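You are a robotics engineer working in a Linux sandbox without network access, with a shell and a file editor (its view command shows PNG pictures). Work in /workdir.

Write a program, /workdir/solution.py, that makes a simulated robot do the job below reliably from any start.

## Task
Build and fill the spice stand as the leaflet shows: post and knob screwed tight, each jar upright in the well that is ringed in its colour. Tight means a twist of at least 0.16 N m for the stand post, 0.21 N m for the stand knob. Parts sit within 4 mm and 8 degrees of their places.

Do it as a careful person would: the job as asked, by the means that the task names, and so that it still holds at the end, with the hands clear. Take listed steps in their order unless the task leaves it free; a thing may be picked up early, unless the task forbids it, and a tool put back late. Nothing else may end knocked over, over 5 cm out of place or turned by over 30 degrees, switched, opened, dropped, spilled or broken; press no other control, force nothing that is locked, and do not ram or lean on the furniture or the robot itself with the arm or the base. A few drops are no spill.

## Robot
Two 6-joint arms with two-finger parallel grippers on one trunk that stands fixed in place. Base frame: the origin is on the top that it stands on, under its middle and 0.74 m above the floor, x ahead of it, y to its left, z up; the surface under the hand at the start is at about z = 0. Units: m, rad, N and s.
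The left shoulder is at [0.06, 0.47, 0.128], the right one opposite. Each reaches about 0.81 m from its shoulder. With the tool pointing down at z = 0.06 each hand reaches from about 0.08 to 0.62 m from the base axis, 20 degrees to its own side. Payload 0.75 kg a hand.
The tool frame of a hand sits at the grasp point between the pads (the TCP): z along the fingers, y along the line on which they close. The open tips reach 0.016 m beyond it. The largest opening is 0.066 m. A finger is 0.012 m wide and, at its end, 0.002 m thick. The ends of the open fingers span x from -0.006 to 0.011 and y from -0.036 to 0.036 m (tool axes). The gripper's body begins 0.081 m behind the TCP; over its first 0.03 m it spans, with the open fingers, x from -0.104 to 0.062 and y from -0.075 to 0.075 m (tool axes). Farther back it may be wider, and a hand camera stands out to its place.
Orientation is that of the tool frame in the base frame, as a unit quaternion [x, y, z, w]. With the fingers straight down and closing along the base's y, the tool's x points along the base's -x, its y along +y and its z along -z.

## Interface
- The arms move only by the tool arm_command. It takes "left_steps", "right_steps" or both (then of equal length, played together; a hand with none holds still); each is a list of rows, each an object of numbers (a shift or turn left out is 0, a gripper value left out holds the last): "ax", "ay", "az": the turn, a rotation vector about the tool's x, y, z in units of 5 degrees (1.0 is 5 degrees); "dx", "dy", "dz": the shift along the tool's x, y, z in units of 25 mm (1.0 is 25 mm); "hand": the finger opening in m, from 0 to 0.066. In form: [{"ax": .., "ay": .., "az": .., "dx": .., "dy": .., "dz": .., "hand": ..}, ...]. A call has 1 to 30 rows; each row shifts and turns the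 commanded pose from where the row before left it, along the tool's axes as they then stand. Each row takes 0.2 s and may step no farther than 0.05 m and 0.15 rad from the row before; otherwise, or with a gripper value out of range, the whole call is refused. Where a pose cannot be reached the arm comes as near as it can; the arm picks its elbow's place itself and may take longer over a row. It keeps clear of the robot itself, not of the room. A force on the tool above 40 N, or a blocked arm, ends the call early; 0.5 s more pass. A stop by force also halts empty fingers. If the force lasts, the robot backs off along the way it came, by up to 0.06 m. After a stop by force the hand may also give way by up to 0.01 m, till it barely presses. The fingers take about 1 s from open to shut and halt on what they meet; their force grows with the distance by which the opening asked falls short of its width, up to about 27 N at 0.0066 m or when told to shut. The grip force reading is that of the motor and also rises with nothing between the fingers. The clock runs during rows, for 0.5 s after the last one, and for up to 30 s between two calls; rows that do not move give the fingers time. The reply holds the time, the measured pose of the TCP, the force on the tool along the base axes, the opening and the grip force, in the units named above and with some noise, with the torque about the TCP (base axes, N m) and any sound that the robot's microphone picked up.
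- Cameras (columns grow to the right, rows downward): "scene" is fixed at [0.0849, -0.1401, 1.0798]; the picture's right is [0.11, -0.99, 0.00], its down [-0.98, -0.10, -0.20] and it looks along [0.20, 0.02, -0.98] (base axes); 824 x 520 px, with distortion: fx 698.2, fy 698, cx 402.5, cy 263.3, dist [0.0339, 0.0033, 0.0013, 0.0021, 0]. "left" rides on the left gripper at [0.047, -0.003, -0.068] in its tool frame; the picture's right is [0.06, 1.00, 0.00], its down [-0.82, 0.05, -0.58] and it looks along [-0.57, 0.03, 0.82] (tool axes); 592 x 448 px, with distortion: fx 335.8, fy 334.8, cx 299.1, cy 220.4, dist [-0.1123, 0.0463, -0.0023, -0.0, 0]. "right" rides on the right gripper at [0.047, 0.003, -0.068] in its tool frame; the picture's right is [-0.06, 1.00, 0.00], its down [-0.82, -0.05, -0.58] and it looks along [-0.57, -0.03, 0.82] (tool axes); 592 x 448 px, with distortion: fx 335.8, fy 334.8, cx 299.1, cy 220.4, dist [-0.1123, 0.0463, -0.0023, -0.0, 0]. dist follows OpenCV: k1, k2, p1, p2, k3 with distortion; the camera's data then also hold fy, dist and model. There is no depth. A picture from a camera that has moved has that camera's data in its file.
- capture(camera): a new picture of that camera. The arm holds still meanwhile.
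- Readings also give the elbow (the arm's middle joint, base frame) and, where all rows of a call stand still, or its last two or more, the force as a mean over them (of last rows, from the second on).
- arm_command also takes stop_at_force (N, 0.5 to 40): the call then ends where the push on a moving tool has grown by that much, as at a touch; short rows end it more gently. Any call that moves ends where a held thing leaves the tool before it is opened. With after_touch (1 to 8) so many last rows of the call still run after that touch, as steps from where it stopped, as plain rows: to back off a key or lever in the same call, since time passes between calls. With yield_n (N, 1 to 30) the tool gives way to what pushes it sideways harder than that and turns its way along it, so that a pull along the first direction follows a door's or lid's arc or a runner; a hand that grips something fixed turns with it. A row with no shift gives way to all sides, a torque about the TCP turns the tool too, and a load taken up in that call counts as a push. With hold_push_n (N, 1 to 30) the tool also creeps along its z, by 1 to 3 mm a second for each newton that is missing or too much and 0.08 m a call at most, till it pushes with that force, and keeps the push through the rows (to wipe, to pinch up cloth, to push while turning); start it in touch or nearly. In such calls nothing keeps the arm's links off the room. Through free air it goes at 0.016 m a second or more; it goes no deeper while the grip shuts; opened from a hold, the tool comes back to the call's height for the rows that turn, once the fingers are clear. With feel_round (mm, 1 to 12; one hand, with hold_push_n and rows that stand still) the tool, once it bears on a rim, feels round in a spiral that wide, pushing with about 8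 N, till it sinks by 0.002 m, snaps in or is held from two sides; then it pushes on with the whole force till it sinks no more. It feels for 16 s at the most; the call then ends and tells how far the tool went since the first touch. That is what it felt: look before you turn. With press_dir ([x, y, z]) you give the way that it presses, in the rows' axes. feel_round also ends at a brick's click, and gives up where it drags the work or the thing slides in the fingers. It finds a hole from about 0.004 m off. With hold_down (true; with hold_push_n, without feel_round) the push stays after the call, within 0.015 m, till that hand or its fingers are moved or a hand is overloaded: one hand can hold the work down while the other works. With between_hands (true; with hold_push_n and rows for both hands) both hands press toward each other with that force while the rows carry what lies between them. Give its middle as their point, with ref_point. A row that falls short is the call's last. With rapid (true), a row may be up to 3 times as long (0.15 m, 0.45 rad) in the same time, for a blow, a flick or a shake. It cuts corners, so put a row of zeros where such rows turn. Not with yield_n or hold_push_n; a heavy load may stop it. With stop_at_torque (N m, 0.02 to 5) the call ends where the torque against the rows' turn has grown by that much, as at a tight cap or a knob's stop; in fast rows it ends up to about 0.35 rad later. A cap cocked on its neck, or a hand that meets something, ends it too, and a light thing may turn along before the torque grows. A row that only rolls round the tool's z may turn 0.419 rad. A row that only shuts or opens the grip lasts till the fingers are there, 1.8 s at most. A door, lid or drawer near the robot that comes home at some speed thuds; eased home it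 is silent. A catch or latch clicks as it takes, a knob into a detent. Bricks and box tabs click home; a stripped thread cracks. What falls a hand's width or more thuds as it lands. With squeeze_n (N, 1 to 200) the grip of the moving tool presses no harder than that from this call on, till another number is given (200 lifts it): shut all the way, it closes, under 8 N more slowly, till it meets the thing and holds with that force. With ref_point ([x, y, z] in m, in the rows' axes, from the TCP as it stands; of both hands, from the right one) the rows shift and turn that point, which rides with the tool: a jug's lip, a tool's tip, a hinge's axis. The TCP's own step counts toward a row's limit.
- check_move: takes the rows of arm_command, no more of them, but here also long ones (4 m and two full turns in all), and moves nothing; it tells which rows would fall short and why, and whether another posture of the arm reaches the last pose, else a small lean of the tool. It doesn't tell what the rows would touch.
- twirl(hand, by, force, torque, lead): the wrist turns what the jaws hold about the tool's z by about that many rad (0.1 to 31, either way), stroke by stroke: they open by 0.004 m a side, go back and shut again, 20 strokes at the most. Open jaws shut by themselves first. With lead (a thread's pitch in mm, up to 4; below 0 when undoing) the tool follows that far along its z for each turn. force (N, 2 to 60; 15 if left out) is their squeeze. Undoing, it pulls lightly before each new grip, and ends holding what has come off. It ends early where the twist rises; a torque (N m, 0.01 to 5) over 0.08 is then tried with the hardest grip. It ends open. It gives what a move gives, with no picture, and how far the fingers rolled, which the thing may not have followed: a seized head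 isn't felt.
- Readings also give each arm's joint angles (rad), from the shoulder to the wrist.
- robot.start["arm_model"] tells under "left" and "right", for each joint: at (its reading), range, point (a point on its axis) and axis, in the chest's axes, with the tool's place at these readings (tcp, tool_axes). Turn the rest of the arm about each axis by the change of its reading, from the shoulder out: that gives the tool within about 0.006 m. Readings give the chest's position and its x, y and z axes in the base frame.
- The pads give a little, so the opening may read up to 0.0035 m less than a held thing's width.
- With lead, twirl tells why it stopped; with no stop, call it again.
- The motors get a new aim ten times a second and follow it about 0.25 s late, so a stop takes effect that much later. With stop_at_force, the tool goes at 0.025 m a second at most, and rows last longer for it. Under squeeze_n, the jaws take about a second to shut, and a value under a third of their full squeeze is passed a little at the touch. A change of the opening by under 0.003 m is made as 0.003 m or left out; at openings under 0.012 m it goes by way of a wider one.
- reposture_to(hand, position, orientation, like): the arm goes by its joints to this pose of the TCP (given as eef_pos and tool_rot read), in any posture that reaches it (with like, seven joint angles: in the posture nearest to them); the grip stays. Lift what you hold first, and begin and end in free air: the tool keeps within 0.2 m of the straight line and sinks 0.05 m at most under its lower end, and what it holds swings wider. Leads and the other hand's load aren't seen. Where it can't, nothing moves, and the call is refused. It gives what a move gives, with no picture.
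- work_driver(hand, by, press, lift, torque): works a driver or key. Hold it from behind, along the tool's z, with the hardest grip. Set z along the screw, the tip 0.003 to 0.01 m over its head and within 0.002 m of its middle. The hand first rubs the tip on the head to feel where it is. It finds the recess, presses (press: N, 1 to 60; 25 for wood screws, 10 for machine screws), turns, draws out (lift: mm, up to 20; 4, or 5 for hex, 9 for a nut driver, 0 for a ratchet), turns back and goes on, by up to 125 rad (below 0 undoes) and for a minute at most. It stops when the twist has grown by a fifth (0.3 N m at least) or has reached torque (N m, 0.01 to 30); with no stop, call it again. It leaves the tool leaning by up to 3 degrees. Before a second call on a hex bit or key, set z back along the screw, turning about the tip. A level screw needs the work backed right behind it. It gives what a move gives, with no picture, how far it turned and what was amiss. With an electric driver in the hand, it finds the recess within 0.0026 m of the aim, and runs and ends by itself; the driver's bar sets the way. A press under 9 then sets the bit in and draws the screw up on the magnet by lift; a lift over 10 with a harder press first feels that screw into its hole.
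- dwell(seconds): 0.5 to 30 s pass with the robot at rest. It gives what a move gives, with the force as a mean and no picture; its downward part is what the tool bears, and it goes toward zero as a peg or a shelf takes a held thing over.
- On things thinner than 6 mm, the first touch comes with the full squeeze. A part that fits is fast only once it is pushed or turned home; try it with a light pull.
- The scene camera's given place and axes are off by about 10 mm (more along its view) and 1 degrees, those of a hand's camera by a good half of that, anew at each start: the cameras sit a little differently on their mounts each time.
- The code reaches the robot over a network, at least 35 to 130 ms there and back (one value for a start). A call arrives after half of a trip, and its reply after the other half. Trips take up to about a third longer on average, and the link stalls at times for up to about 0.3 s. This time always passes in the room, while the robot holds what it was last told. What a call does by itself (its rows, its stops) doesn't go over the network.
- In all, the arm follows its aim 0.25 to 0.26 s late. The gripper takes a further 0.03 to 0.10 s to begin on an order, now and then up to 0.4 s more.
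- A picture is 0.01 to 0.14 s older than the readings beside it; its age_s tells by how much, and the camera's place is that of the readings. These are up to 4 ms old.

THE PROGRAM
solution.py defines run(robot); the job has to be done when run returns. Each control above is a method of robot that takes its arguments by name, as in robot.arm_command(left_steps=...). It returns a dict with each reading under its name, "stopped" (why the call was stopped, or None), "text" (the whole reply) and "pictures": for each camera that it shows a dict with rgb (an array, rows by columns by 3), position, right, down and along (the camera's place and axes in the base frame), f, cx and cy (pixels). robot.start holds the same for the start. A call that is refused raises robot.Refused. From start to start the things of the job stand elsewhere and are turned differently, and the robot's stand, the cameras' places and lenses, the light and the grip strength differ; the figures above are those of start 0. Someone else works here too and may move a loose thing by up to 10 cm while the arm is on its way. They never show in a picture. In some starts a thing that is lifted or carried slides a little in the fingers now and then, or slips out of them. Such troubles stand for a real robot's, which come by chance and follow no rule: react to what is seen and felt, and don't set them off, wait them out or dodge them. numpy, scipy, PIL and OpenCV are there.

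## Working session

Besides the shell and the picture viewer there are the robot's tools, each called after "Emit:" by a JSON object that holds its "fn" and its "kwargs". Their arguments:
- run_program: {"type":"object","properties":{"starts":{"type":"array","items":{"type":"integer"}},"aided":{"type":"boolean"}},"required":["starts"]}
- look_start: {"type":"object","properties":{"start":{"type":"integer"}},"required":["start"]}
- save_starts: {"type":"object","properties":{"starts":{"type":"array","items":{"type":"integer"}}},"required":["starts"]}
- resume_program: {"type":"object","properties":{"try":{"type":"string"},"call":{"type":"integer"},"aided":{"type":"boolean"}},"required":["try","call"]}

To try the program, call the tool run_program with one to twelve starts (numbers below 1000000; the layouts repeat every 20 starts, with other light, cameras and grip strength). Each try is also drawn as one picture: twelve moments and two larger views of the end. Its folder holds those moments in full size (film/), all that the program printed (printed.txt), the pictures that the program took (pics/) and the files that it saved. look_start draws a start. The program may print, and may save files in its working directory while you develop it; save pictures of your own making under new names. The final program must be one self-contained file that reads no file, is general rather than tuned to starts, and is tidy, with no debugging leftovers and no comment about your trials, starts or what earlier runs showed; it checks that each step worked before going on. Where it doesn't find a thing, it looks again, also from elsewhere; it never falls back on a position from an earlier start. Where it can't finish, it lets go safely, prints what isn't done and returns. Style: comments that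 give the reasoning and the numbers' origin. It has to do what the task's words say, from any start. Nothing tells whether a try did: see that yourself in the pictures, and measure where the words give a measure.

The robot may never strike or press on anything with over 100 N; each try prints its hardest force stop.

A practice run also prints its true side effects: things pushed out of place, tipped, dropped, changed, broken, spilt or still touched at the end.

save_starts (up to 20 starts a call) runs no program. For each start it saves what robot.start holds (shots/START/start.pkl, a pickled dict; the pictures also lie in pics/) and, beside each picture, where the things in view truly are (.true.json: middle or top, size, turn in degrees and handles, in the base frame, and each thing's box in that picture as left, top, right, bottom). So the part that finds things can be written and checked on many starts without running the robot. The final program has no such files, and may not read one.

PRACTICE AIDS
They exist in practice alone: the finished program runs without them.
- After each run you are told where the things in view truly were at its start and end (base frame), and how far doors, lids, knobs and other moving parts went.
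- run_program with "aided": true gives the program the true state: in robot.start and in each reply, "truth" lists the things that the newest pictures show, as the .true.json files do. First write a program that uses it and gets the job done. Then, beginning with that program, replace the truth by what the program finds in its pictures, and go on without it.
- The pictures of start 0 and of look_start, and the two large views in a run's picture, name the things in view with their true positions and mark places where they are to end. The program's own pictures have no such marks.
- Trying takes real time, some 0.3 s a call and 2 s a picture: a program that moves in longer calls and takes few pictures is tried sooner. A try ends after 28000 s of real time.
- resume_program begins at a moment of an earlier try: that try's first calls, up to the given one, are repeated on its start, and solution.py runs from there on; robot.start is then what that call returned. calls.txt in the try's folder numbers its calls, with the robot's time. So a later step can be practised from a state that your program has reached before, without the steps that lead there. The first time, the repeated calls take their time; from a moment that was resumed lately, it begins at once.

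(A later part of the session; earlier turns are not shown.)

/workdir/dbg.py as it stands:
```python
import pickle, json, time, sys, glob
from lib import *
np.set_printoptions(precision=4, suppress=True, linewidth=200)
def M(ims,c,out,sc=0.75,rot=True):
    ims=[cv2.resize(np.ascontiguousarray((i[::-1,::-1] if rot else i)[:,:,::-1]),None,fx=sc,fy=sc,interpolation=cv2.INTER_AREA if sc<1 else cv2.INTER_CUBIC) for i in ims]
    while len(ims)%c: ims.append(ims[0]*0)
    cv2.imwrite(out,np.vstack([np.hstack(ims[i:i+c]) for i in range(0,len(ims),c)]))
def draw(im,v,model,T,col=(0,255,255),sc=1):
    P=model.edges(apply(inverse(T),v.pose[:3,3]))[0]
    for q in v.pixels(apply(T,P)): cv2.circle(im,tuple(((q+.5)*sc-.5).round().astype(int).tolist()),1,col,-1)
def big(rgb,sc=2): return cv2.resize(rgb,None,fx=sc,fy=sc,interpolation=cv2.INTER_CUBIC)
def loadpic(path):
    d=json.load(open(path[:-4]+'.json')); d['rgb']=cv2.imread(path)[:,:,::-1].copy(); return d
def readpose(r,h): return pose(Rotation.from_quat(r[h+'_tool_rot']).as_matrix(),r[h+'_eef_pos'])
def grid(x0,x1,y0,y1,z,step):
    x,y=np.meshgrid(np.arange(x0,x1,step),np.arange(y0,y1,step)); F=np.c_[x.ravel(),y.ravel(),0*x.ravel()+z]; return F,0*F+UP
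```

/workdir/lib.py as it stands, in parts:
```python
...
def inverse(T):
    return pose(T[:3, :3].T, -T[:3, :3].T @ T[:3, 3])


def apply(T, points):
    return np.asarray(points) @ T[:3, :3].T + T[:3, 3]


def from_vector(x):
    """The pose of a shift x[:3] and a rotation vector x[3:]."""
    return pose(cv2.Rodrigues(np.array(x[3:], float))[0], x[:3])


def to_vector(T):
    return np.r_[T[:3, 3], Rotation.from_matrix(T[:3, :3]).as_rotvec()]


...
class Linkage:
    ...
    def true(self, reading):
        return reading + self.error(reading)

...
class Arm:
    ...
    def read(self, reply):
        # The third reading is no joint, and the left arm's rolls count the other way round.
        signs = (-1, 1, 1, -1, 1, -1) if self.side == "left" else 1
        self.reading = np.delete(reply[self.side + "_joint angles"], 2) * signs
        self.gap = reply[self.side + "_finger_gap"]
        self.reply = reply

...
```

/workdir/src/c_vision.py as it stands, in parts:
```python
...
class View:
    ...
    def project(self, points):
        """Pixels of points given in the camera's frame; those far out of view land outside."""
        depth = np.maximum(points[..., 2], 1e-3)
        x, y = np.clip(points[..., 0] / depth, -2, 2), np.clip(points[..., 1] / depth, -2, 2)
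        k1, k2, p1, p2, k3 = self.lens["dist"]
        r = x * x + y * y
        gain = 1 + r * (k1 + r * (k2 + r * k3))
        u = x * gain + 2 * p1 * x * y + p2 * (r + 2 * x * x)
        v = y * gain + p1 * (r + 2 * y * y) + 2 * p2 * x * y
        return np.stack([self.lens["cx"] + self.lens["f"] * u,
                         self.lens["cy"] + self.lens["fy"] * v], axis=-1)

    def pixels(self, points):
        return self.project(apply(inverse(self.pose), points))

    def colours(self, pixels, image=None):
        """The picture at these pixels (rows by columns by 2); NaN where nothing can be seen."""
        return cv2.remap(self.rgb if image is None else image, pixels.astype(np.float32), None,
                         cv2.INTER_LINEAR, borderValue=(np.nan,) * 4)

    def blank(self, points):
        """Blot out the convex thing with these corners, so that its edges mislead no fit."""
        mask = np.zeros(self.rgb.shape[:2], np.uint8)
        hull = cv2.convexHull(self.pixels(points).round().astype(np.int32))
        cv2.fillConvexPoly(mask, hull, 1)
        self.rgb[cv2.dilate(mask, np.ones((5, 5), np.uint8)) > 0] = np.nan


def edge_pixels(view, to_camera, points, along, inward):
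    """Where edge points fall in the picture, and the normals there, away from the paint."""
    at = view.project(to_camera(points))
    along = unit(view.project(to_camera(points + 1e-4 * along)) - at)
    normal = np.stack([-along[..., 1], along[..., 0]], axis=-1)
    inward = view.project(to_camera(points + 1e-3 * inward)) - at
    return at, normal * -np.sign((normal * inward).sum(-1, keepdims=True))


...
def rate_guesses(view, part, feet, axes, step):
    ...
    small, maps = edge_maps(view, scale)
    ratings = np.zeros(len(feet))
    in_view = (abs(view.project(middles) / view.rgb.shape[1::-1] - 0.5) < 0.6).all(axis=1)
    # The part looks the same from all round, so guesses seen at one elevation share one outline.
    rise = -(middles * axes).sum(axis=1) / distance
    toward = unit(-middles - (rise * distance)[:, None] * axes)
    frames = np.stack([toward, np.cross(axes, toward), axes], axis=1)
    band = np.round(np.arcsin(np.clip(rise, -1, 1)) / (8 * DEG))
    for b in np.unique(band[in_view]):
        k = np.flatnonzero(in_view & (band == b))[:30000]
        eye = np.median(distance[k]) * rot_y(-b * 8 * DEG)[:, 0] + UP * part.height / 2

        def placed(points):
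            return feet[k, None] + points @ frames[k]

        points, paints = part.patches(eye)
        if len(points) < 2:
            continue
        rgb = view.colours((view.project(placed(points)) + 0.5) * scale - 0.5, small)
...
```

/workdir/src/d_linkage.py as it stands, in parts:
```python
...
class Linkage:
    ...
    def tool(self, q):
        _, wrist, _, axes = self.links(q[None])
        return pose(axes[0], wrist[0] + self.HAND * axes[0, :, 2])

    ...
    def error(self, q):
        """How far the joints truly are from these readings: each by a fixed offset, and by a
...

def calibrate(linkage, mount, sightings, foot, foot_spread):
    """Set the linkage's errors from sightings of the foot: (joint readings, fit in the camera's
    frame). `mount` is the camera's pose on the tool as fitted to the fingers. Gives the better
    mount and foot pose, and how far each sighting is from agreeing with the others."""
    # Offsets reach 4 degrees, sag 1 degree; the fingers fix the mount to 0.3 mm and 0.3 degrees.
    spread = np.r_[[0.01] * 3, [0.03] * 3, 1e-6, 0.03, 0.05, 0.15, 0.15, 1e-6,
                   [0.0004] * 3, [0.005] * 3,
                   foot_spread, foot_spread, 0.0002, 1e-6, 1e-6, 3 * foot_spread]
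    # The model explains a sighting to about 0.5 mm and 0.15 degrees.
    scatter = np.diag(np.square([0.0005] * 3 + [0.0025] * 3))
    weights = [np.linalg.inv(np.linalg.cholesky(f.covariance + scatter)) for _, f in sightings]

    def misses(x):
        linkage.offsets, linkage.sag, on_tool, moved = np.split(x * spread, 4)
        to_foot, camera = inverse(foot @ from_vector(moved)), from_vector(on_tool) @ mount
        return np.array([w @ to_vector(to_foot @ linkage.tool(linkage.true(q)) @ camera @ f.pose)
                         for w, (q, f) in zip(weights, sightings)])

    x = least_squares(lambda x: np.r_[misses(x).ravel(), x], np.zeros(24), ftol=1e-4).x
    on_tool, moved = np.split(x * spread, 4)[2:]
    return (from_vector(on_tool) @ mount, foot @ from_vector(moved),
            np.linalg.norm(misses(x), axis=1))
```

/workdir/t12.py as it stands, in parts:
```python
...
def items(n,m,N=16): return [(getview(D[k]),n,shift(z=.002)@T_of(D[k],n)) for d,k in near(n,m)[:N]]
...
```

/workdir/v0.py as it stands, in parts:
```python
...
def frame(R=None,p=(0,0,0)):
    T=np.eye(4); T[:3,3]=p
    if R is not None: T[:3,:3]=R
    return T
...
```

View /workdir/start0/pics/000_scene.png

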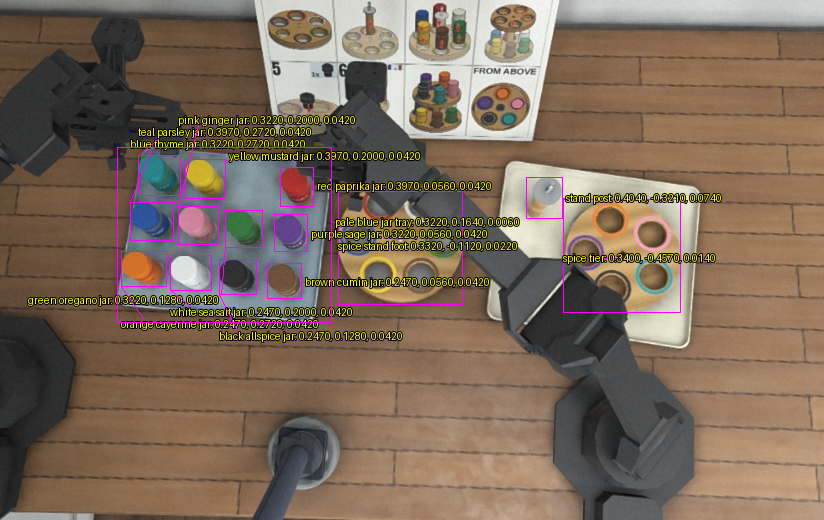

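```bash
cd /workdir && ls runs/010_start0 runs/010_start0/pics | head -70; cat runs/010_start0/printed.txt | cut -c1-260 | head -90; python3 -c "
import json
d=json.load(open('shots/0/pics/000_scene.true.json')) if __import__('os').path.exists('shots/0/pics/000_scene.true.json') else None
print(json.dumps(d)[:3000])"; ls shots/0 shots/0/pics
```

```text
runs/010_start0:
calls.txt
film
film.png
foot.pkl
pics
printed.txt
solution.py

runs/010_start0/pics:
000_left.json
000_left.png
000_right.json
000_right.png
000_scene.json
000_scene.png
006_scene.json
006_scene.png
008_right.json
008_right.png
011_right.json
011_right.png
013_right.json
013_right.png
016_right.json
016_right.png
018_right.json
018_right.png
021_right.json
021_right.png
026_right.json
026_right.png
028_right.json
028_right.png
032_right.json
032_right.png
036_left.json
036_left.png
039_left.json
039_left.png
041_left.json
041_left.png
043_left.json
043_left.png
046_left.json
046_left.png
048_left.json
048_left.png
050_left.json
050_left.png
053_left.json
053_left.png
055_left.json
055_left.png
061_right.json
061_right.png
066_right.json
066_right.png
074_right.json
074_right.png
077_right.json
077_right.png
081_right.json
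081_right.png
092_right.json
092_right.png
102_right.json
102_right.png
105_right.json
105_right.png
right 108 93 [223, 258, 256, 277, 288, 234, 229, 288, 260] [0.8 0.5 0.4 0.2 0.5 0.4 0.7 0.5 0.8] [-0.1  0.2  0.1  2.1  2.1 -1.3] [ 0.3211 -0.1077  0.028  -0.      0.     -1.4999]
left 17 97 [189, 279, 284, 243, 177, 214, 287, 288, 273] [0.2 0.4 0.5 0.9 0.7 0.9 0.6 1.  1.1] [-0.8 -0.1 -0.  -0.1 -1.7 -1.2] [ 0.3305 -0.115   0.028   0.      0.     -1.5201]
green jar [0.316 0.124 0.004] 0.88
white jar [0.238 0.191 0.004] 0.76
red jar [0.392 0.054 0.004] 0.53
blue jar [0.314 0.268 0.004] 0.77
yellow jar [0.39  0.197 0.004] 0.86
brown jar [0.243 0.052 0.004] 0.8
pink jar [0.315 0.196 0.004] 0.76
orange jar [0.239 0.267 0.004] 0.79
purple jar [0.318 0.053 0.004] 0.89
black jar [0.242 0.123 0.004] 0.89
teal jar [0.389 0.269 0.004] 0.91
post [ 0.406 -0.322  0.004] 0.89
knob [ 0.296 -0.318  0.004] 0.94
  see post 14 0.11 [-3.1  2.9 -0.8 -0.1 -0.1  0. ]
  see post 11 0.08 [-0.   0.1 -0.6 -0.   0.1 -0. ]
  see post 12 0.08 [-0.8  1.4 -1.6  0.1  0.   0. ]
gripped t 109.2 at [ 402.3 -317.8    0.9] F [-2.0, -1.1, 2.3] M [-0.16, 0.15, -0.01] gap 0.0374 27.0 None
  inhand 41 0.33 [-7.4  1.3  1.1 37.2 40.  -0. ] origin in tool [  6.2   5.  103.1] axis [-0.013 -0.049 -0.999]
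  inhand 82 0.68 [ -1.4   0.    2.3   9.8 -11.8  -0. ] origin in tool [  7.4   5.6 100.7] axis [ 0.002 -0.052 -0.999]
  plate 130 1.0 [-7.6 -9.3  0.4  0.4  1.  20. ]
  off [  9.  -10.   26.8] 0.6
  inhand 93 0.78 [-0.1 -0.1  0.  -1.2  0.6 -0. ] origin in tool [  7.6   5.5 100.7] axis [ 0.001 -0.051 -0.999]
  plate 131 0.98 [-0.1 -0.   0.1  1.4  1.   1.1]
  off [0.7 0.5 5.8] 0.1
  inhand 92 0.77 [-0.1  0.   0.   0.5  0.6 -0. ] origin in tool [  7.6   5.6 100.7] axis [ 0.    -0.052 -0.999]
  plate 132 0.99 [-0.2 -0.   0.   0.5  1.8  0.2]
  off [0.4 0.1 5.6] 0.3
  inhand 93 0.78 [ 0.  -0.1 -0.  -0.5 -0.3 -0. ] origin in tool [  7.6   5.5 100.7] axis [ 0.    -0.051 -0.999]
  plate 131 0.99 [ 0.3  0.1 -0.2  0.2  0.9  0.2]
  off [-0.2  0.2  5.3] 0.1
hover t 131.5 at [ 320.4 -107.3   50.2] F [-4.4, -6.7, -2.8] M [-0.18, 0.13, -0.03] gap 0.0374 26.8 None
     truth {'centre': [0.332, -0.112, 0.119], 'yaw': -64.0, 'tilt': 1} {'centre': [0.332, -0.112, 0.022], 'yaw': -86.0}
down 0.002 t 132.6 at [ 321.1 -108.9   44.5] F [1.6, 2.0, 2.5] M [-0.1, 0.13, -0.03] gap 0.0374 27.4 None
     truth {'centre': [0.332, -0.113, 0.113], 'yaw': -64.0, 'tilt': 1} {'centre': [0.332, -0.112, 0.022], 'yaw': -86.0}
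down -0.001 t 133.5 at [ 320.7 -108.4   43. ] F [0.2, 0.8, 2.0] M [-0.18, 0.06, -0.01] gap 0.0374 27.1 None
     truth {'centre': [0.332, -0.113, 0.112], 'yaw': -64.0, 'tilt': 1} {'centre': [0.332, -0.112, 0.022], 'yaw': -86.0}
down -0.004 t 134.5 at [ 320.9 -108.1   39.5] F [1.1, 1.3, 3.0] M [-0.17, 0.16, -0.07] gap 0.0374 26.7 None
     truth {'centre': [0.332, -0.112, 0.109], 'yaw': -64.0, 'tilt': 1} {'centre': [0.332, -0.112, 0.022], 'yaw': -86.0}
down -0.007 t 135.4 at [ 321.2 -108.4   38.5] F [5.9, 8.4, 0.1] M [-0.13, 0.07, -0.01] gap 0.0374 27.1 None
     truth {'centre': [0.332, -0.113, 0.108], 'yaw': -64.0, 'tilt': 1} {'centre': [0.332, -0.112, 0.022], 'yaw': -86.0}
down -0.01 t 136.3 at [ 320.9 -106.8   33.7] F [1.8, 3.0, 9.8] M [-0.13, 0.16, -0.03] gap 0.0374 27.0 None
     truth {'centre': [0.332, -0.112, 0.103], 'yaw': -64.0, 'tilt': 0} {'centre': [0.332, -0.112, 0.022], 'yaw': -86.0}
down -0.013 t 137.2 at [ 320.5 -107.4   33.1] F [2.8, 6.7, 15.1] M [-0.23, 0.22, -0.04] gap 0.0374 27.4 None
     truth {'centre': [0.332, -0.112, 0.103], 'yaw': -64.0, 'tilt': 0} {'centre': [0.332, -0.112, 0.022], 'yaw': -86.0}
  call 101 twirl ['fingers rolled: 3.002', 'strokes: 4']
    {'stopped': None, 'time_s': 195.2, 'fingers rolled': 3.002, 'strokes': 4, 'pictures': {}}
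twirl t 195.2 at [ 324.7 -102.8   27.6] F [-1.7, -1.8, -0.9] M [0.09, 0.01, 0.01] gap 0.066 0.0 None
     truth {'centre': [0.332, -0.112, 0.102], 'yaw': 122.0, 'tilt': 0} {'centre': [0.332, -0.112, 0.022], 'yaw': -86.0}
  call 103 twirl ['fingers rolled: 5.952', 'strokes: 6']
    {'stopped': None, 'time_s': 255.9, 'fingers rolled': 5.952, 'strokes': 6, 'pictures': {}}
twirl t 255.9 at [ 327.4 -106.8   29.3] F [-3.4, -4.5, -2.5] M [0.12, -0.1, 0.0] gap 0.066 0.0 None
     truth {'centre': [0.332, -0.112, 0.101], 'yaw': 145.0, 'tilt': 0} {'centre': [0.332, -0.112, 0.022], 'yaw': -86.0}
  call 105 twirl ['fingers rolled: 7.208', 'strokes: 7']
    {'stopped': None, 'time_s': 321.1, 'fingers rolled': 7.208, 'strokes': 7, 'pictures': {}}
twirl t 321.1 at [ 326.3 -107.6   28. ] F [0.7, -0.1, 0.2] M [0.01, 0.03, 0.0] gap 0.0574 0.1 None
     truth {'centre': [0.333, -0.114, 0.1], 'yaw': 96.0, 'tilt': 0} {'centre': [0.333, -0.114, 0.022], 'yaw': -88.0}
  call 107 twirl ['fingers rolled: 8.43', 'strokes: 5', 'stopped: the twist at the wrist rose to the torque asked for']
    {'stopped': 'the twist at the wrist rose to the torque asked for', 'time_s': 372.6, 'fingers rolled': 8.43, 'strokes': 5, 'pictures': {}}
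twirl t 372.6 at [ 315.7 -109.    25.8] F [1.8, 3.5, 2.1] M [-0.14, 0.09, 0.0] gap 0.0576 0.0 the twist at the wrist rose to the torque asked for
     truth {'centre': [0.332, -0.114, 0.098], 'yaw': -65.0, 'tilt': 0} {'centre': [0.332, -0.114, 0.022], 'yaw': -88.0}
end t 376.3 at [ 321.5 -110.3  191.6] F [-0.8, -1.5, -3.7] M [0.16, -0.04, 0.03] gap 0.0656 0.0 None
     truth {'centre': [0.332, -0.114, 0.098], 'yaw': -65.0, 'tilt': 0} {'centre': [0.332, -0.114, 0.022], 'yaw': -88.0}
{"time_s": 0.0, "things": [{"name": "spice stand foot", "centre": [0.332, -0.112, 0.022], "size": [0.196, 0.196, 0.044], "yaw": -86.0, "tilt": 0, "foot_top_z": [0.0, 0.044], "box": [338, 191, 462, 304]}, {"name": "spice tier", "centre": [0.34, -0.457, 0.014], "size": [0.176, 0.176, 0.02], "yaw": -69.0, "tilt": 0, "foot_top_z": [0.004, 0.024], "box": [563, 199, 680, 312]}, {"name": "green oregano jar", "centre": [0.322, 0.128, 0.042], "size": [0.04, 0.04, 0.076], "yaw": -6.0, "tilt": 0, "foot_top_z": [0.004, 0.081], "box": [225, 210, 262, 247]}, {"name": "white sea salt jar", "centre": [0.247, 0.2, 0.042], "size": [0.04, 0.04, 0.076], "yaw": 1.0, "tilt": 0, "foot_top_z": [0.004, 0.081], "box": [170, 255, 211, 290]}, {"name": "red paprika jar", "centre": [0.397, 0.056, 0.042], "size": [0.04, 0.04, 0.076], "yaw": 8.0, "tilt": 0, "foot_top_z": [0.004, 0.081], "box": [280, 167, 313, 206]}, {"name": "blue thyme jar", "centre": [0.322, 0.272, 0.042], "size": [0.04, 0.04, 0.076], "yaw": 15.0, "tilt": 0, "foot_top_z": [0.004, 0.081], "box": [130, 202, 173, 240]}, {"name": "yellow mustard jar", "centre": [0.397, 0.2, 0.042], "size": [0.04, 0.04, 0.076], "yaw": -6.0, "tilt": 0, "foot_top_z": [0.004, 0.081], "box": [185, 159, 225, 198]}, {"name": "brown cumin jar", "centre": [0.247, 0.056, 0.042], "size":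 [0.04, 0.04, 0.076], "yaw": 1.0, "tilt": 0, "foot_top_z": [0.004, 0.081], "box": [267, 263, 301, 298]}, {"name": "orange cayenne jar", "centre": [0.247, 0.272, 0.042], "size": [0.04, 0.04, 0.076], "yaw": 8.0, "tilt": 0, "foot_top_z": [0.004, 0.081], "box": [121, 251, 166, 286]}, {"name": "purple sage jar", "centre": [0.322, 0.056, 0.042], "size": [0.04, 0.04, 0.076], "yaw": 15.0, "tilt": 0, "foot_top_z": [0.004, 0.081], "box": [274, 214, 307, 251]}, {"name": "black allspice jar", "centre": [0.247, 0.128, 0.042], "size": [0.04, 0.04, 0.076], "yaw": -6.0, "tilt": 0, "foot_top_z": [0.004, 0.081], "box": [219, 259, 256, 294]}, {"name": "teal parsley jar", "centre": [0.397, 0.272, 0.042], "size": [0.04, 0.04, 0.076], "yaw": 1.0, "tilt": 0, "foot_top_z": [0.004, 0.081], "box": [138, 155, 180, 195]}, {"name": "pink ginger jar", "centre": [0.322, 0.2, 0.042], "size": [0.04, 0.04, 0.076], "yaw": 8.0, "tilt": 0, "foot_top_z": [0.004, 0.081], "box": [178, 206, 218, 244]}, {"name": "stand post", "centre": [0.404, -0.321, 0.074], "size": [0.042, 0.042, 0.139], "yaw": -94.0, "tilt": 0, "foot_top_z": [0.004, 0.143], "box": [526, 177, 562, 218]}, {"name": "stand knob", "centre": [0.294, -0.314, 0.023], "size": [0.032, 0.032, 0.037], "yaw": -94.0, "tilt": 0, "foot_top_z": [0.004, 0.041]}, {"name": "pale blue jar tray", "centre": [0.322, 0.164, 0.006], "size": [0.31, 0.26, 0.012], "yaw": -90.0, "tilt": 0, "foot_top_z": [0.0, 0.012], "box": [117, 147, 331, 322]}]}
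shots/0:
pics
start.pkl

shots/0/pics:
000_left.json
000_left.png
000_left.true.json
000_right.json
000_right.png
000_right.true.json
000_scene.json
000_scene.png
000_scene.true.json
```

```bash
cd /workdir && python3 -c "
import json,collections
c=collections.Counter()
for s in range(20):
    d=json.load(open(f'shots/{s}/pics/000_scene.true.json'))
    for t in d['things']: c[t['name']]+=1
    g={t['name']:t for t in d['things']}
    J=[t['centre'] for t in d['things'] if t['name'].endswith('jar')]
    f=lambda n:[ (t['centre'][:2],t['yaw']) for k,t in g.items() if n in k]
    print(s,f('foot'),f('tier'),f('post')[0][0] if f('post') else None,f('knob')[0][0] if f('knob') else None,f('tray'),len(J),min(j[0] for j in J),max(j[0] for j in J),min(j[1] for j in J),max(j[1] for j in J))
print(c)
"; cat t13.py | head -40; cat runs/010_start0/calls.txt | head -5; ls -la --time-style=full-iso runs/010_start0/ runs/010_start0/pics | sed -n '1,16p;70,80p'
```

```text
0 [([0.332, -0.112], -86.0)] [([0.34, -0.457], -69.0)] [0.404, -0.321] [0.294, -0.314] [([0.322, 0.164], -90.0)] 11 0.247 0.397 0.056 0.272
1 [([0.332, -0.112], -86.0)] [([0.335, -0.466], -58.0)] [0.373, -0.32] [0.264, -0.333] [([0.331, 0.168], -91.0)] 11 0.254 0.408 0.059 0.278
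2 [([0.332, -0.112], -86.0)] [([0.335, -0.447], -56.0)] [0.368, -0.3] [0.259, -0.317] [([0.305, 0.208], -81.0)] 11 0.215 0.396 0.09 0.326
3 [([0.332, -0.062], -86.0)] [([0.333, -0.392], -69.0)] [0.399, -0.256] [0.289, -0.248] [([0.329, 0.236], -84.0)] 11 0.243 0.416 0.121 0.352
4 [([0.332, -0.062], -86.0)] [([0.33, -0.396], -63.0)] [0.38, -0.254] [0.27, -0.258] [([0.329, -0.356], -88.0)] 11 0.259 0.418 0.151 0.374
5 [([0.332, -0.112], -86.0)] [([0.333, -0.449], -70.0)] [0.399, -0.314] [0.29, -0.305] [] 11 0.25 0.408 0.065 0.286
6 [([0.332, -0.112], -86.0)] [([0.333, -0.438], -65.0)] [0.389, -0.298] None [([0.307, 0.192], -83.0)] 11 0.22 0.394 0.076 0.308
7 [([0.332, -0.112], -86.0)] [([0.338, -0.443], -59.0)] [0.377, -0.298] None [([0.334, 0.165], -90.0)] 11 0.259 0.409 0.057 0.273
8 [([0.332, -0.112], -86.0)] [([0.339, -0.444], -64.0)] [0.393, -0.303] [0.283, -0.304] [] 11 0.227 0.396 0.085 0.313
9 [([0.332, -0.112], -86.0)] [([0.339, -0.449], -64.0)] [0.392, -0.308] [0.282, -0.31] [([0.328, 0.197], -83.0)] 11 0.241 0.415 0.082 0.313
10 [([0.332, -0.112], -86.0)] [([0.349, -0.449], -65.0)] [0.403, -0.309] [0.293, -0.309] [] 11 0.209 0.39 0.086 0.322
11 [([0.332, -0.112], -86.0)] [([0.342, -0.442], -59.0)] [0.383, -0.297] None [([0.337, 0.164], -90.0)] 11 0.262 0.412 0.055 0.272
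12 [([0.332, -0.112], -86.0)] [([0.335, -0.437], -67.0)] [0.395, -0.299] [0.285, -0.295] [] 11 0.242 0.41 0.071 0.299
13 [([0.346, -0.062], -88.0)] [([0.346, -0.396], -64.0)] [0.399, -0.255] [0.289, -0.256] [([0.346, -0.356], -89.0)] 11 0.243 0.399 0.144 0.365
14 [([0.332, -0.112], -86.0)] [([0.335, -0.455], -68.0)] [0.396, -0.318] [0.286, -0.313] [] 11 0.221 0.406 0.075 0.313
15 [([0.332, -0.112], -86.0)] [([0.341, -0.437], -62.0)] [0.389, -0.294] [0.279, -0.3] [([0.32, 0.209], -84.0)] 11 0.235 0.405 0.094 0.323
16 [([0.332, -0.012], -86.0)] [([0.354, -0.366], -64.0)] [0.407, -0.225] [0.297, -0.227] [([0.337, 0.303], -90.0)] 11 0.261 0.412 0.195 0.412
17 [([0.338, -0.113], -86.0)] [([0.336, -0.474], -55.0)] [0.367, -0.327] [0.258, -0.346] [([0.346, 0.179], -91.0)] 11 0.268 0.423 0.069 0.289
18 [([0.332, -0.112], -86.0)] [([0.341, -0.454], -65.0)] [0.395, -0.313] None [([0.318, 0.21], -89.0)] 11 0.241 0.395 0.101 0.32
19 [([0.332, -0.012], -86.0)] [([0.348, -0.34], -61.0)] [0.392, -0.197] [0.282, -0.205] [([0.345, -0.301], -86.0)] 11 0.239 0.413 0.182 0.414
Counter({'spice stand foot': 20, 'spice tier': 20, 'green oregano jar': 20, 'white sea salt jar': 20, 'red paprika jar': 20, 'blue thyme jar': 20, 'yellow mustard jar': 20, 'brown cumin jar': 20, 'orange cayenne jar': 20, 'purple sage jar': 20, 'black allspice jar': 20, 'teal parsley jar': 20, 'pink ginger jar': 20, 'stand post': 20, 'stand knob': 16, 'pale blue jar tray': 12, 'spice leaflet': 9, 'cream parts tray': 3})
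from dbg import *
def truth(path):
    d=json.load(open(path)); return {(t['name'].split()[0] if t['name'].endswith('jar') else t['name'].split()[-1]):t for t in d['things']}
if __name__=='__main__':
  ims=[]
  for s in range(20):
    d=pickle.load(open(f'shots/{s}/start.pkl','rb')); tr=truth(f'shots/{s}/pics/000_scene.true.json')
    v=View(d['pictures']['scene']); t=time.time()
    f=find_plate(v,FOOT,0.028,(0.1,0.6,-0.4,0.3))
    T=pose(rot_z(tr['foot']['yaw']*DEG),tr['foot']['centre'][:2]+[0.028])
    # turn the camera so that the foot lands right
    e=T[:3,3]-f.pose[:3,3]; v.pose=shift(*e)@v.pose
    F,A=grid(0.1,0.55,-0.65,0.55,0.004,0.004); out=[]
    im=big(d['pictures']['scene']['rgb'],1)
    for n,m in list(JARS.items())+[('post',POST),('knob',KNOB)]:
        g=find_turned(v,m,F,A,0.004,[.01,.01,.001,.01,.01,1e-6])
        if g is None: out.append(f'{n}:-'+('' if 'box' in tr.get(n,{}) else '(hid)')); continue
        draw(im,v,m,g.pose)
        err=np.linalg.norm(g.pose[:2,3]-tr[n]['centre'][:2])*1000 if n in tr else -1
        out.append(f'{n}:{err:.0f}/{g.share:.2f}/{g.paint:.2f}')
    ims.append(im)
    print(s,f.hits,(e*1000).round(0),round(time.time()-t,1),*out,flush=True)
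  M(ims[:6],2,'tmp/a.png',1,False)
1 3.8 s arm_command
2 4.6 s reposture_to
3 10.5 s arm_command
4 11.3 s reposture_to
5 11.4 s capture
runs/010_start0/:
total 1652
drwxr-xr-x  4 agent agent    4096 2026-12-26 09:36:25.428229046 +0000 .
drwxr-xr-x 18 agent agent    4096 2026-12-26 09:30:01.436215012 +0000 ..
-rw-r--r--  1 agent agent    2327 1970-01-01 00:00:00.000000000 +0000 calls.txt
drwxr-xr-x  2 agent agent    4096 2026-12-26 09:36:25.408229045 +0000 film
-rw-r--r--  1 agent agent 1600833 1970-01-01 00:00:00.000000000 +0000 film.png
-rw-r--r--  1 agent agent     278 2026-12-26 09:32:31.269882891 +0000 foot.pkl
drwxr-xr-x  2 agent agent    4096 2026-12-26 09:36:04.584057857 +0000 pics
-rw-r--r--  1 agent agent    5379 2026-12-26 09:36:04.592228285 +0000 printed.txt
-rw-r--r--  1 agent agent   53938 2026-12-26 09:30:01.444314001 +0000 solution.py

runs/010_start0/pics:
total 14616
drwxr-xr-x 2 agent agent   4096 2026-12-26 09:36:04.584057857 +0000 .
drwxr-xr-x 4 agent agent   4096 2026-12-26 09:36:25.428229046 +0000 ..
-rw-r--r-- 1 agent agent 331581 1970-01-01 00:00:00.000000000 +0000 081_right.png
-rw-r--r-- 1 agent agent    274 1970-01-01 00:00:00.000000000 +0000 092_right.json
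-rw-r--r-- 1 agent agent 330789 1970-01-01 00:00:00.000000000 +0000 092_right.png
-rw-r--r-- 1 agent agent    276 1970-01-01 00:00:00.000000000 +0000 102_right.json
-rw-r--r-- 1 agent agent 328886 1970-01-01 00:00:00.000000000 +0000 102_right.png
-rw-r--r-- 1 agent agent    274 1970-01-01 00:00:00.000000000 +0000 105_right.json
-rw-r--r-- 1 agent agent 330715 1970-01-01 00:00:00.000000000 +0000 105_right.png
-rw-r--r-- 1 agent agent    275 1970-01-01 00:00:00.000000000 +0000 106_right.json
-rw-r--r-- 1 agent agent 327074 1970-01-01 00:00:00.000000000 +0000 106_right.png
-rw-r--r-- 1 agent agent    277 1970-01-01 00:00:00.000000000 +0000 109_right.json
-rw-r--r-- 1 agent agent 327228 1970-01-01 00:00:00.000000000 +0000 109_right.png
```

```bash
cd /workdir && for d in runs/*; do echo $d $(stat -c %y $d/solution.py | cut -c12-19) $(stat -c %y $d/printed.txt | cut -c12-19) $(tail -1 $d/calls.txt); done; nproc; free -g; cat runs/010_start0/calls.txt | awk '{print $3}' | sort | uniq -c
```

```text
runs/002_start4
runs/003_start4 08:35:13 08:35:41 34 34.9 s check_move
runs/004_start0 08:41:39 08:41:39 142 139.9 s capture
runs/004_start16 08:41:40 08:41:40 142 147.7 s capture
runs/004_start4 08:41:37 08:43:21 142 134.9 s capture
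runs/004_start9 08:41:39 08:43:26 142 134.6 s capture
runs/005_start13 08:52:03 08:53:30 123 120.4 s dwell
runs/005_start4 08:52:04 08:53:30 123 124.4 s dwell
runs/006_start0 09:11:43 09:12:32 19 38.3 s capture
runs/006_start16 09:11:44 09:11:49 1 3.0 s arm_command
runs/006_start9 09:11:44 09:15:36 190 282.5 s arm_command
runs/007_start9 09:17:18 09:21:21 177 256.3 s arm_command
runs/008_start1 09:22:43 09:26:25 136 243.3 s check_move
runs/008_start9 09:22:43 09:26:10 136 234.0 s check_move
runs/009_start9 09:27:29 09:27:50 93 15.8 s check_move
runs/010_start0 09:30:01 09:36:04 111 376.4 s capture
2
               total        used        free      shared  buff/cache   available
Mem:               3           0           3           0           0           3
Swap:              0           0           0
    111 sstat: cannot statx 'runs/002_start4/solution.py': No such file or directory
stat: cannot statx 'runs/002_start4/printed.txt': No such file or directory
tail: cannot open 'runs/002_start4/calls.txt' for reading: No such file or directory
```

```bash
cd /workdir && cp -r src src_old && python3 - <<'EOF'
import re
def sub(path, old, new, cnt=1):
    s=open(path).read(); assert s.count(old)>=1,(path,old); s=s.replace(old,new) if cnt==0 else s.replace(old,new,cnt); open(path,'w').write(s)

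# ---- joint calibration
s=open('src/d_linkage.py').read()
s=s[:s.index('def calibrate')]+'''def fit_linkages(sightings, foot):
    """Set the arms' joint errors and camera mounts from their sightings of the foot: for each
    arm, pairs of joint readings and a fit in the camera's frame. Gives the foot's pose, and how
    far the worst sighting is from agreeing with the others, in units of its expected error."""
    # Offsets reach 4 degrees, sag 1 degree; the fingers fix the mount to 0.3 mm and 0.3 degrees.
    of_arm = np.r_[[0.01] * 3, [0.03] * 3, 1e-6, 0.03, 0.05, 0.15, 0.15, 1e-6,
                   [0.0004] * 3, [0.005] * 3]
    spread = np.r_[0.02, 0.02, 0.0002, 1e-6, 1e-6, 0.06, np.tile(of_arm, len(sightings))]
    # The model explains a sighting to about 0.5 mm and 0.15 degrees.
    scatter = np.diag(np.square([0.0005] * 3 + [0.0025] * 3))
    mounts = {arm: arm.mount for arm in sightings}

    def misses(x):
        x, found = x * spread, []
        to_foot = inverse(foot @ from_vector(x[:6]))
        for arm, values in zip(sightings, np.split(x[6:], len(sightings))):
            linkage = arm.linkage
            linkage.offsets, linkage.sag, on_tool = np.split(values, 3)
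            arm.mount = from_vector(on_tool) @ mounts[arm]
            for reading, fit in sightings[arm]:
                miss = to_foot @ linkage.tool(linkage.true(reading)) @ arm.mount @ fit.pose
                found.append(np.linalg.solve(np.linalg.cholesky(fit.covariance + scatter),
                                             to_vector(miss)))
        return np.array(found)

    x = least_squares(lambda x: np.r_[misses(x).ravel(), x], 0 * spread, ftol=1e-3).x
    return foot @ from_vector((x * spread)[:6]), np.linalg.norm(misses(x), axis=1).max()


'''
open('src/d_linkage.py','w').write(s)

# ---- view
sub('src/c_vision.py','''        gain = 1 + r * (k1 + r * (k2 + r * k3))
''','''        gain = np.polyval([k3, k2, k1, 1], np.minimum(r, 2))
''')
s=open('src/c_vision.py').read()
a=s.index('    def blank(self'); b=s.index('def edge_pixels')
s=s[:a]+'''    def shows(self, points):
        """The share of these points that lie in the picture and are not blotted out."""
        return np.isfinite(self.colours(self.pixels(points)[None])[..., 0]).mean()

    def without(self, things):
        """A copy with convex things, each given by points on it, blotted out: their edges then
        mislead no fit, and what they hide is not missed."""
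        mask = np.zeros(self.rgb.shape[:2], np.uint8)
        for points in things:
            points = apply(inverse(self.pose), points)
            points = points[points[:, 2] > 0.005]
            if len(points):
                corners = self.project(points).round().astype(np.int32)
                cv2.fillConvexPoly(mask, cv2.convexHull(corners), 1)
        view = copy.copy(self)
        view.rgb = self.rgb.copy()
        view.rgb[cv2.dilate(mask, np.ones((5, 5), np.uint8)) > 0] = np.nan
        return view


'''+s[b:]
open('src/c_vision.py','w').write(s)
sub('src/c_vision.py','''    for b in np.unique(band[in_view]):
        k = np.flatnonzero(in_view & (band == b))[:30000]
''','''    groups = [np.flatnonzero(in_view & (band == b)) for b in np.unique(band[in_view])]
    for k in (group[i:i + 3000] for group in groups for i in range(0, len(group), 3000)):
        b = band[k[0]]
''')
EOF
sed -n '/^def rate_guesses/,$p' src/c_vision.py | head -60
```

```text
def rate_guesses(view, part, feet, axes, step):
    """Rate (0 to 1) many guesses of a turned part's place and axis by their edges and paint."""
    to_camera = inverse(view.pose)
    feet, axes = apply(to_camera, feet), axes @ to_camera[:3, :3].T
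    middles = feet + axes * part.height / 2
    distance = np.linalg.norm(middles, axis=1)
    scale = min(1.0, 2.2 * np.median(distance) / (step * view.lens["f"]))
    small, maps = edge_maps(view, scale)
    ratings = np.zeros(len(feet))
    in_view = (abs(view.project(middles) / view.rgb.shape[1::-1] - 0.5) < 0.6).all(axis=1)
    # The part looks the same from all round, so guesses seen at one elevation share one outline.
    rise = -(middles * axes).sum(axis=1) / distance
    toward = unit(-middles - (rise * distance)[:, None] * axes)
    frames = np.stack([toward, np.cross(axes, toward), axes], axis=1)
    band = np.round(np.arcsin(np.clip(rise, -1, 1)) / (8 * DEG))
    groups = [np.flatnonzero(in_view & (band == b)) for b in np.unique(band[in_view])]
    for k in (group[i:i + 3000] for group in groups for i in range(0, len(group), 3000)):
        b = band[k[0]]
        eye = np.median(distance[k]) * rot_y(-b * 8 * DEG)[:, 0] + UP * part.height / 2

        def placed(points):
            return feet[k, None] + points @ frames[k]

        points, paints = part.patches(eye)
        if len(points) < 2:
            continue
        rgb = view.colours((view.project(placed(points)) + 0.5) * scale - 0.5, small)
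        # A few unseen points are always counted, so that a sliver of a part can't rate well.
        paint = likeness(rgb, paints).sum(axis=1) / (np.isfinite(rgb[..., 0]).sum(axis=1) + 3)
        k, paint = k[paint > 0.2], paint[paint > 0.2]
        if len(k):
            at, normal = edge_pixels(view, placed, *part.edges(eye, 24)[:3])
            at = (at + 0.5) * scale - 0.5
            seen = np.isfinite(view.colours(at, small)[..., 0])
            u, v = np.clip(at.round(), 0, np.array(small.shape[1::-1]) - 1).astype(int).T
            way = np.round(np.arctan2(normal[..., 1], normal[..., 0]) / (np.pi / 8)).astype(int)
            edges = (maps[way.T % 8, v, u].T * seen).sum(axis=1) / (seen.sum(axis=1) + 8)
            ratings[k] = edges * np.sqrt(paint)
    return ratings


def paint_seen(view, part, T):
    """How well the faces of a part at this pose match its paint, and which jar colour is nearest
    to them."""
    points, paints = part.patches(apply(inverse(T), view.pose[:3, 3]))
    rgb = view.colours(view.pixels(apply(T, points))[None])[0] if len(points) else np.zeros((0, 3))
    seen = np.isfinite(rgb[:, 0])
    if seen.sum() < 3:
        return 0.0, None
    nearest = max(JARS, key=lambda c: likeness(rgb[seen], PAINTS[c]).mean())
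    return likeness(rgb[seen], paints[seen]).mean(), nearest


def find_turned(view, part, feet, axes, step, spread):
    """The best fit of a turned part among guesses that lie about `step` apart, or None."""
    ratings = rate_guesses(view, part, feet, axes, step)
    fits = []
    for _ in range(4):
        k = ratings.argmax()
        if ratings[k] < 0.15:
```

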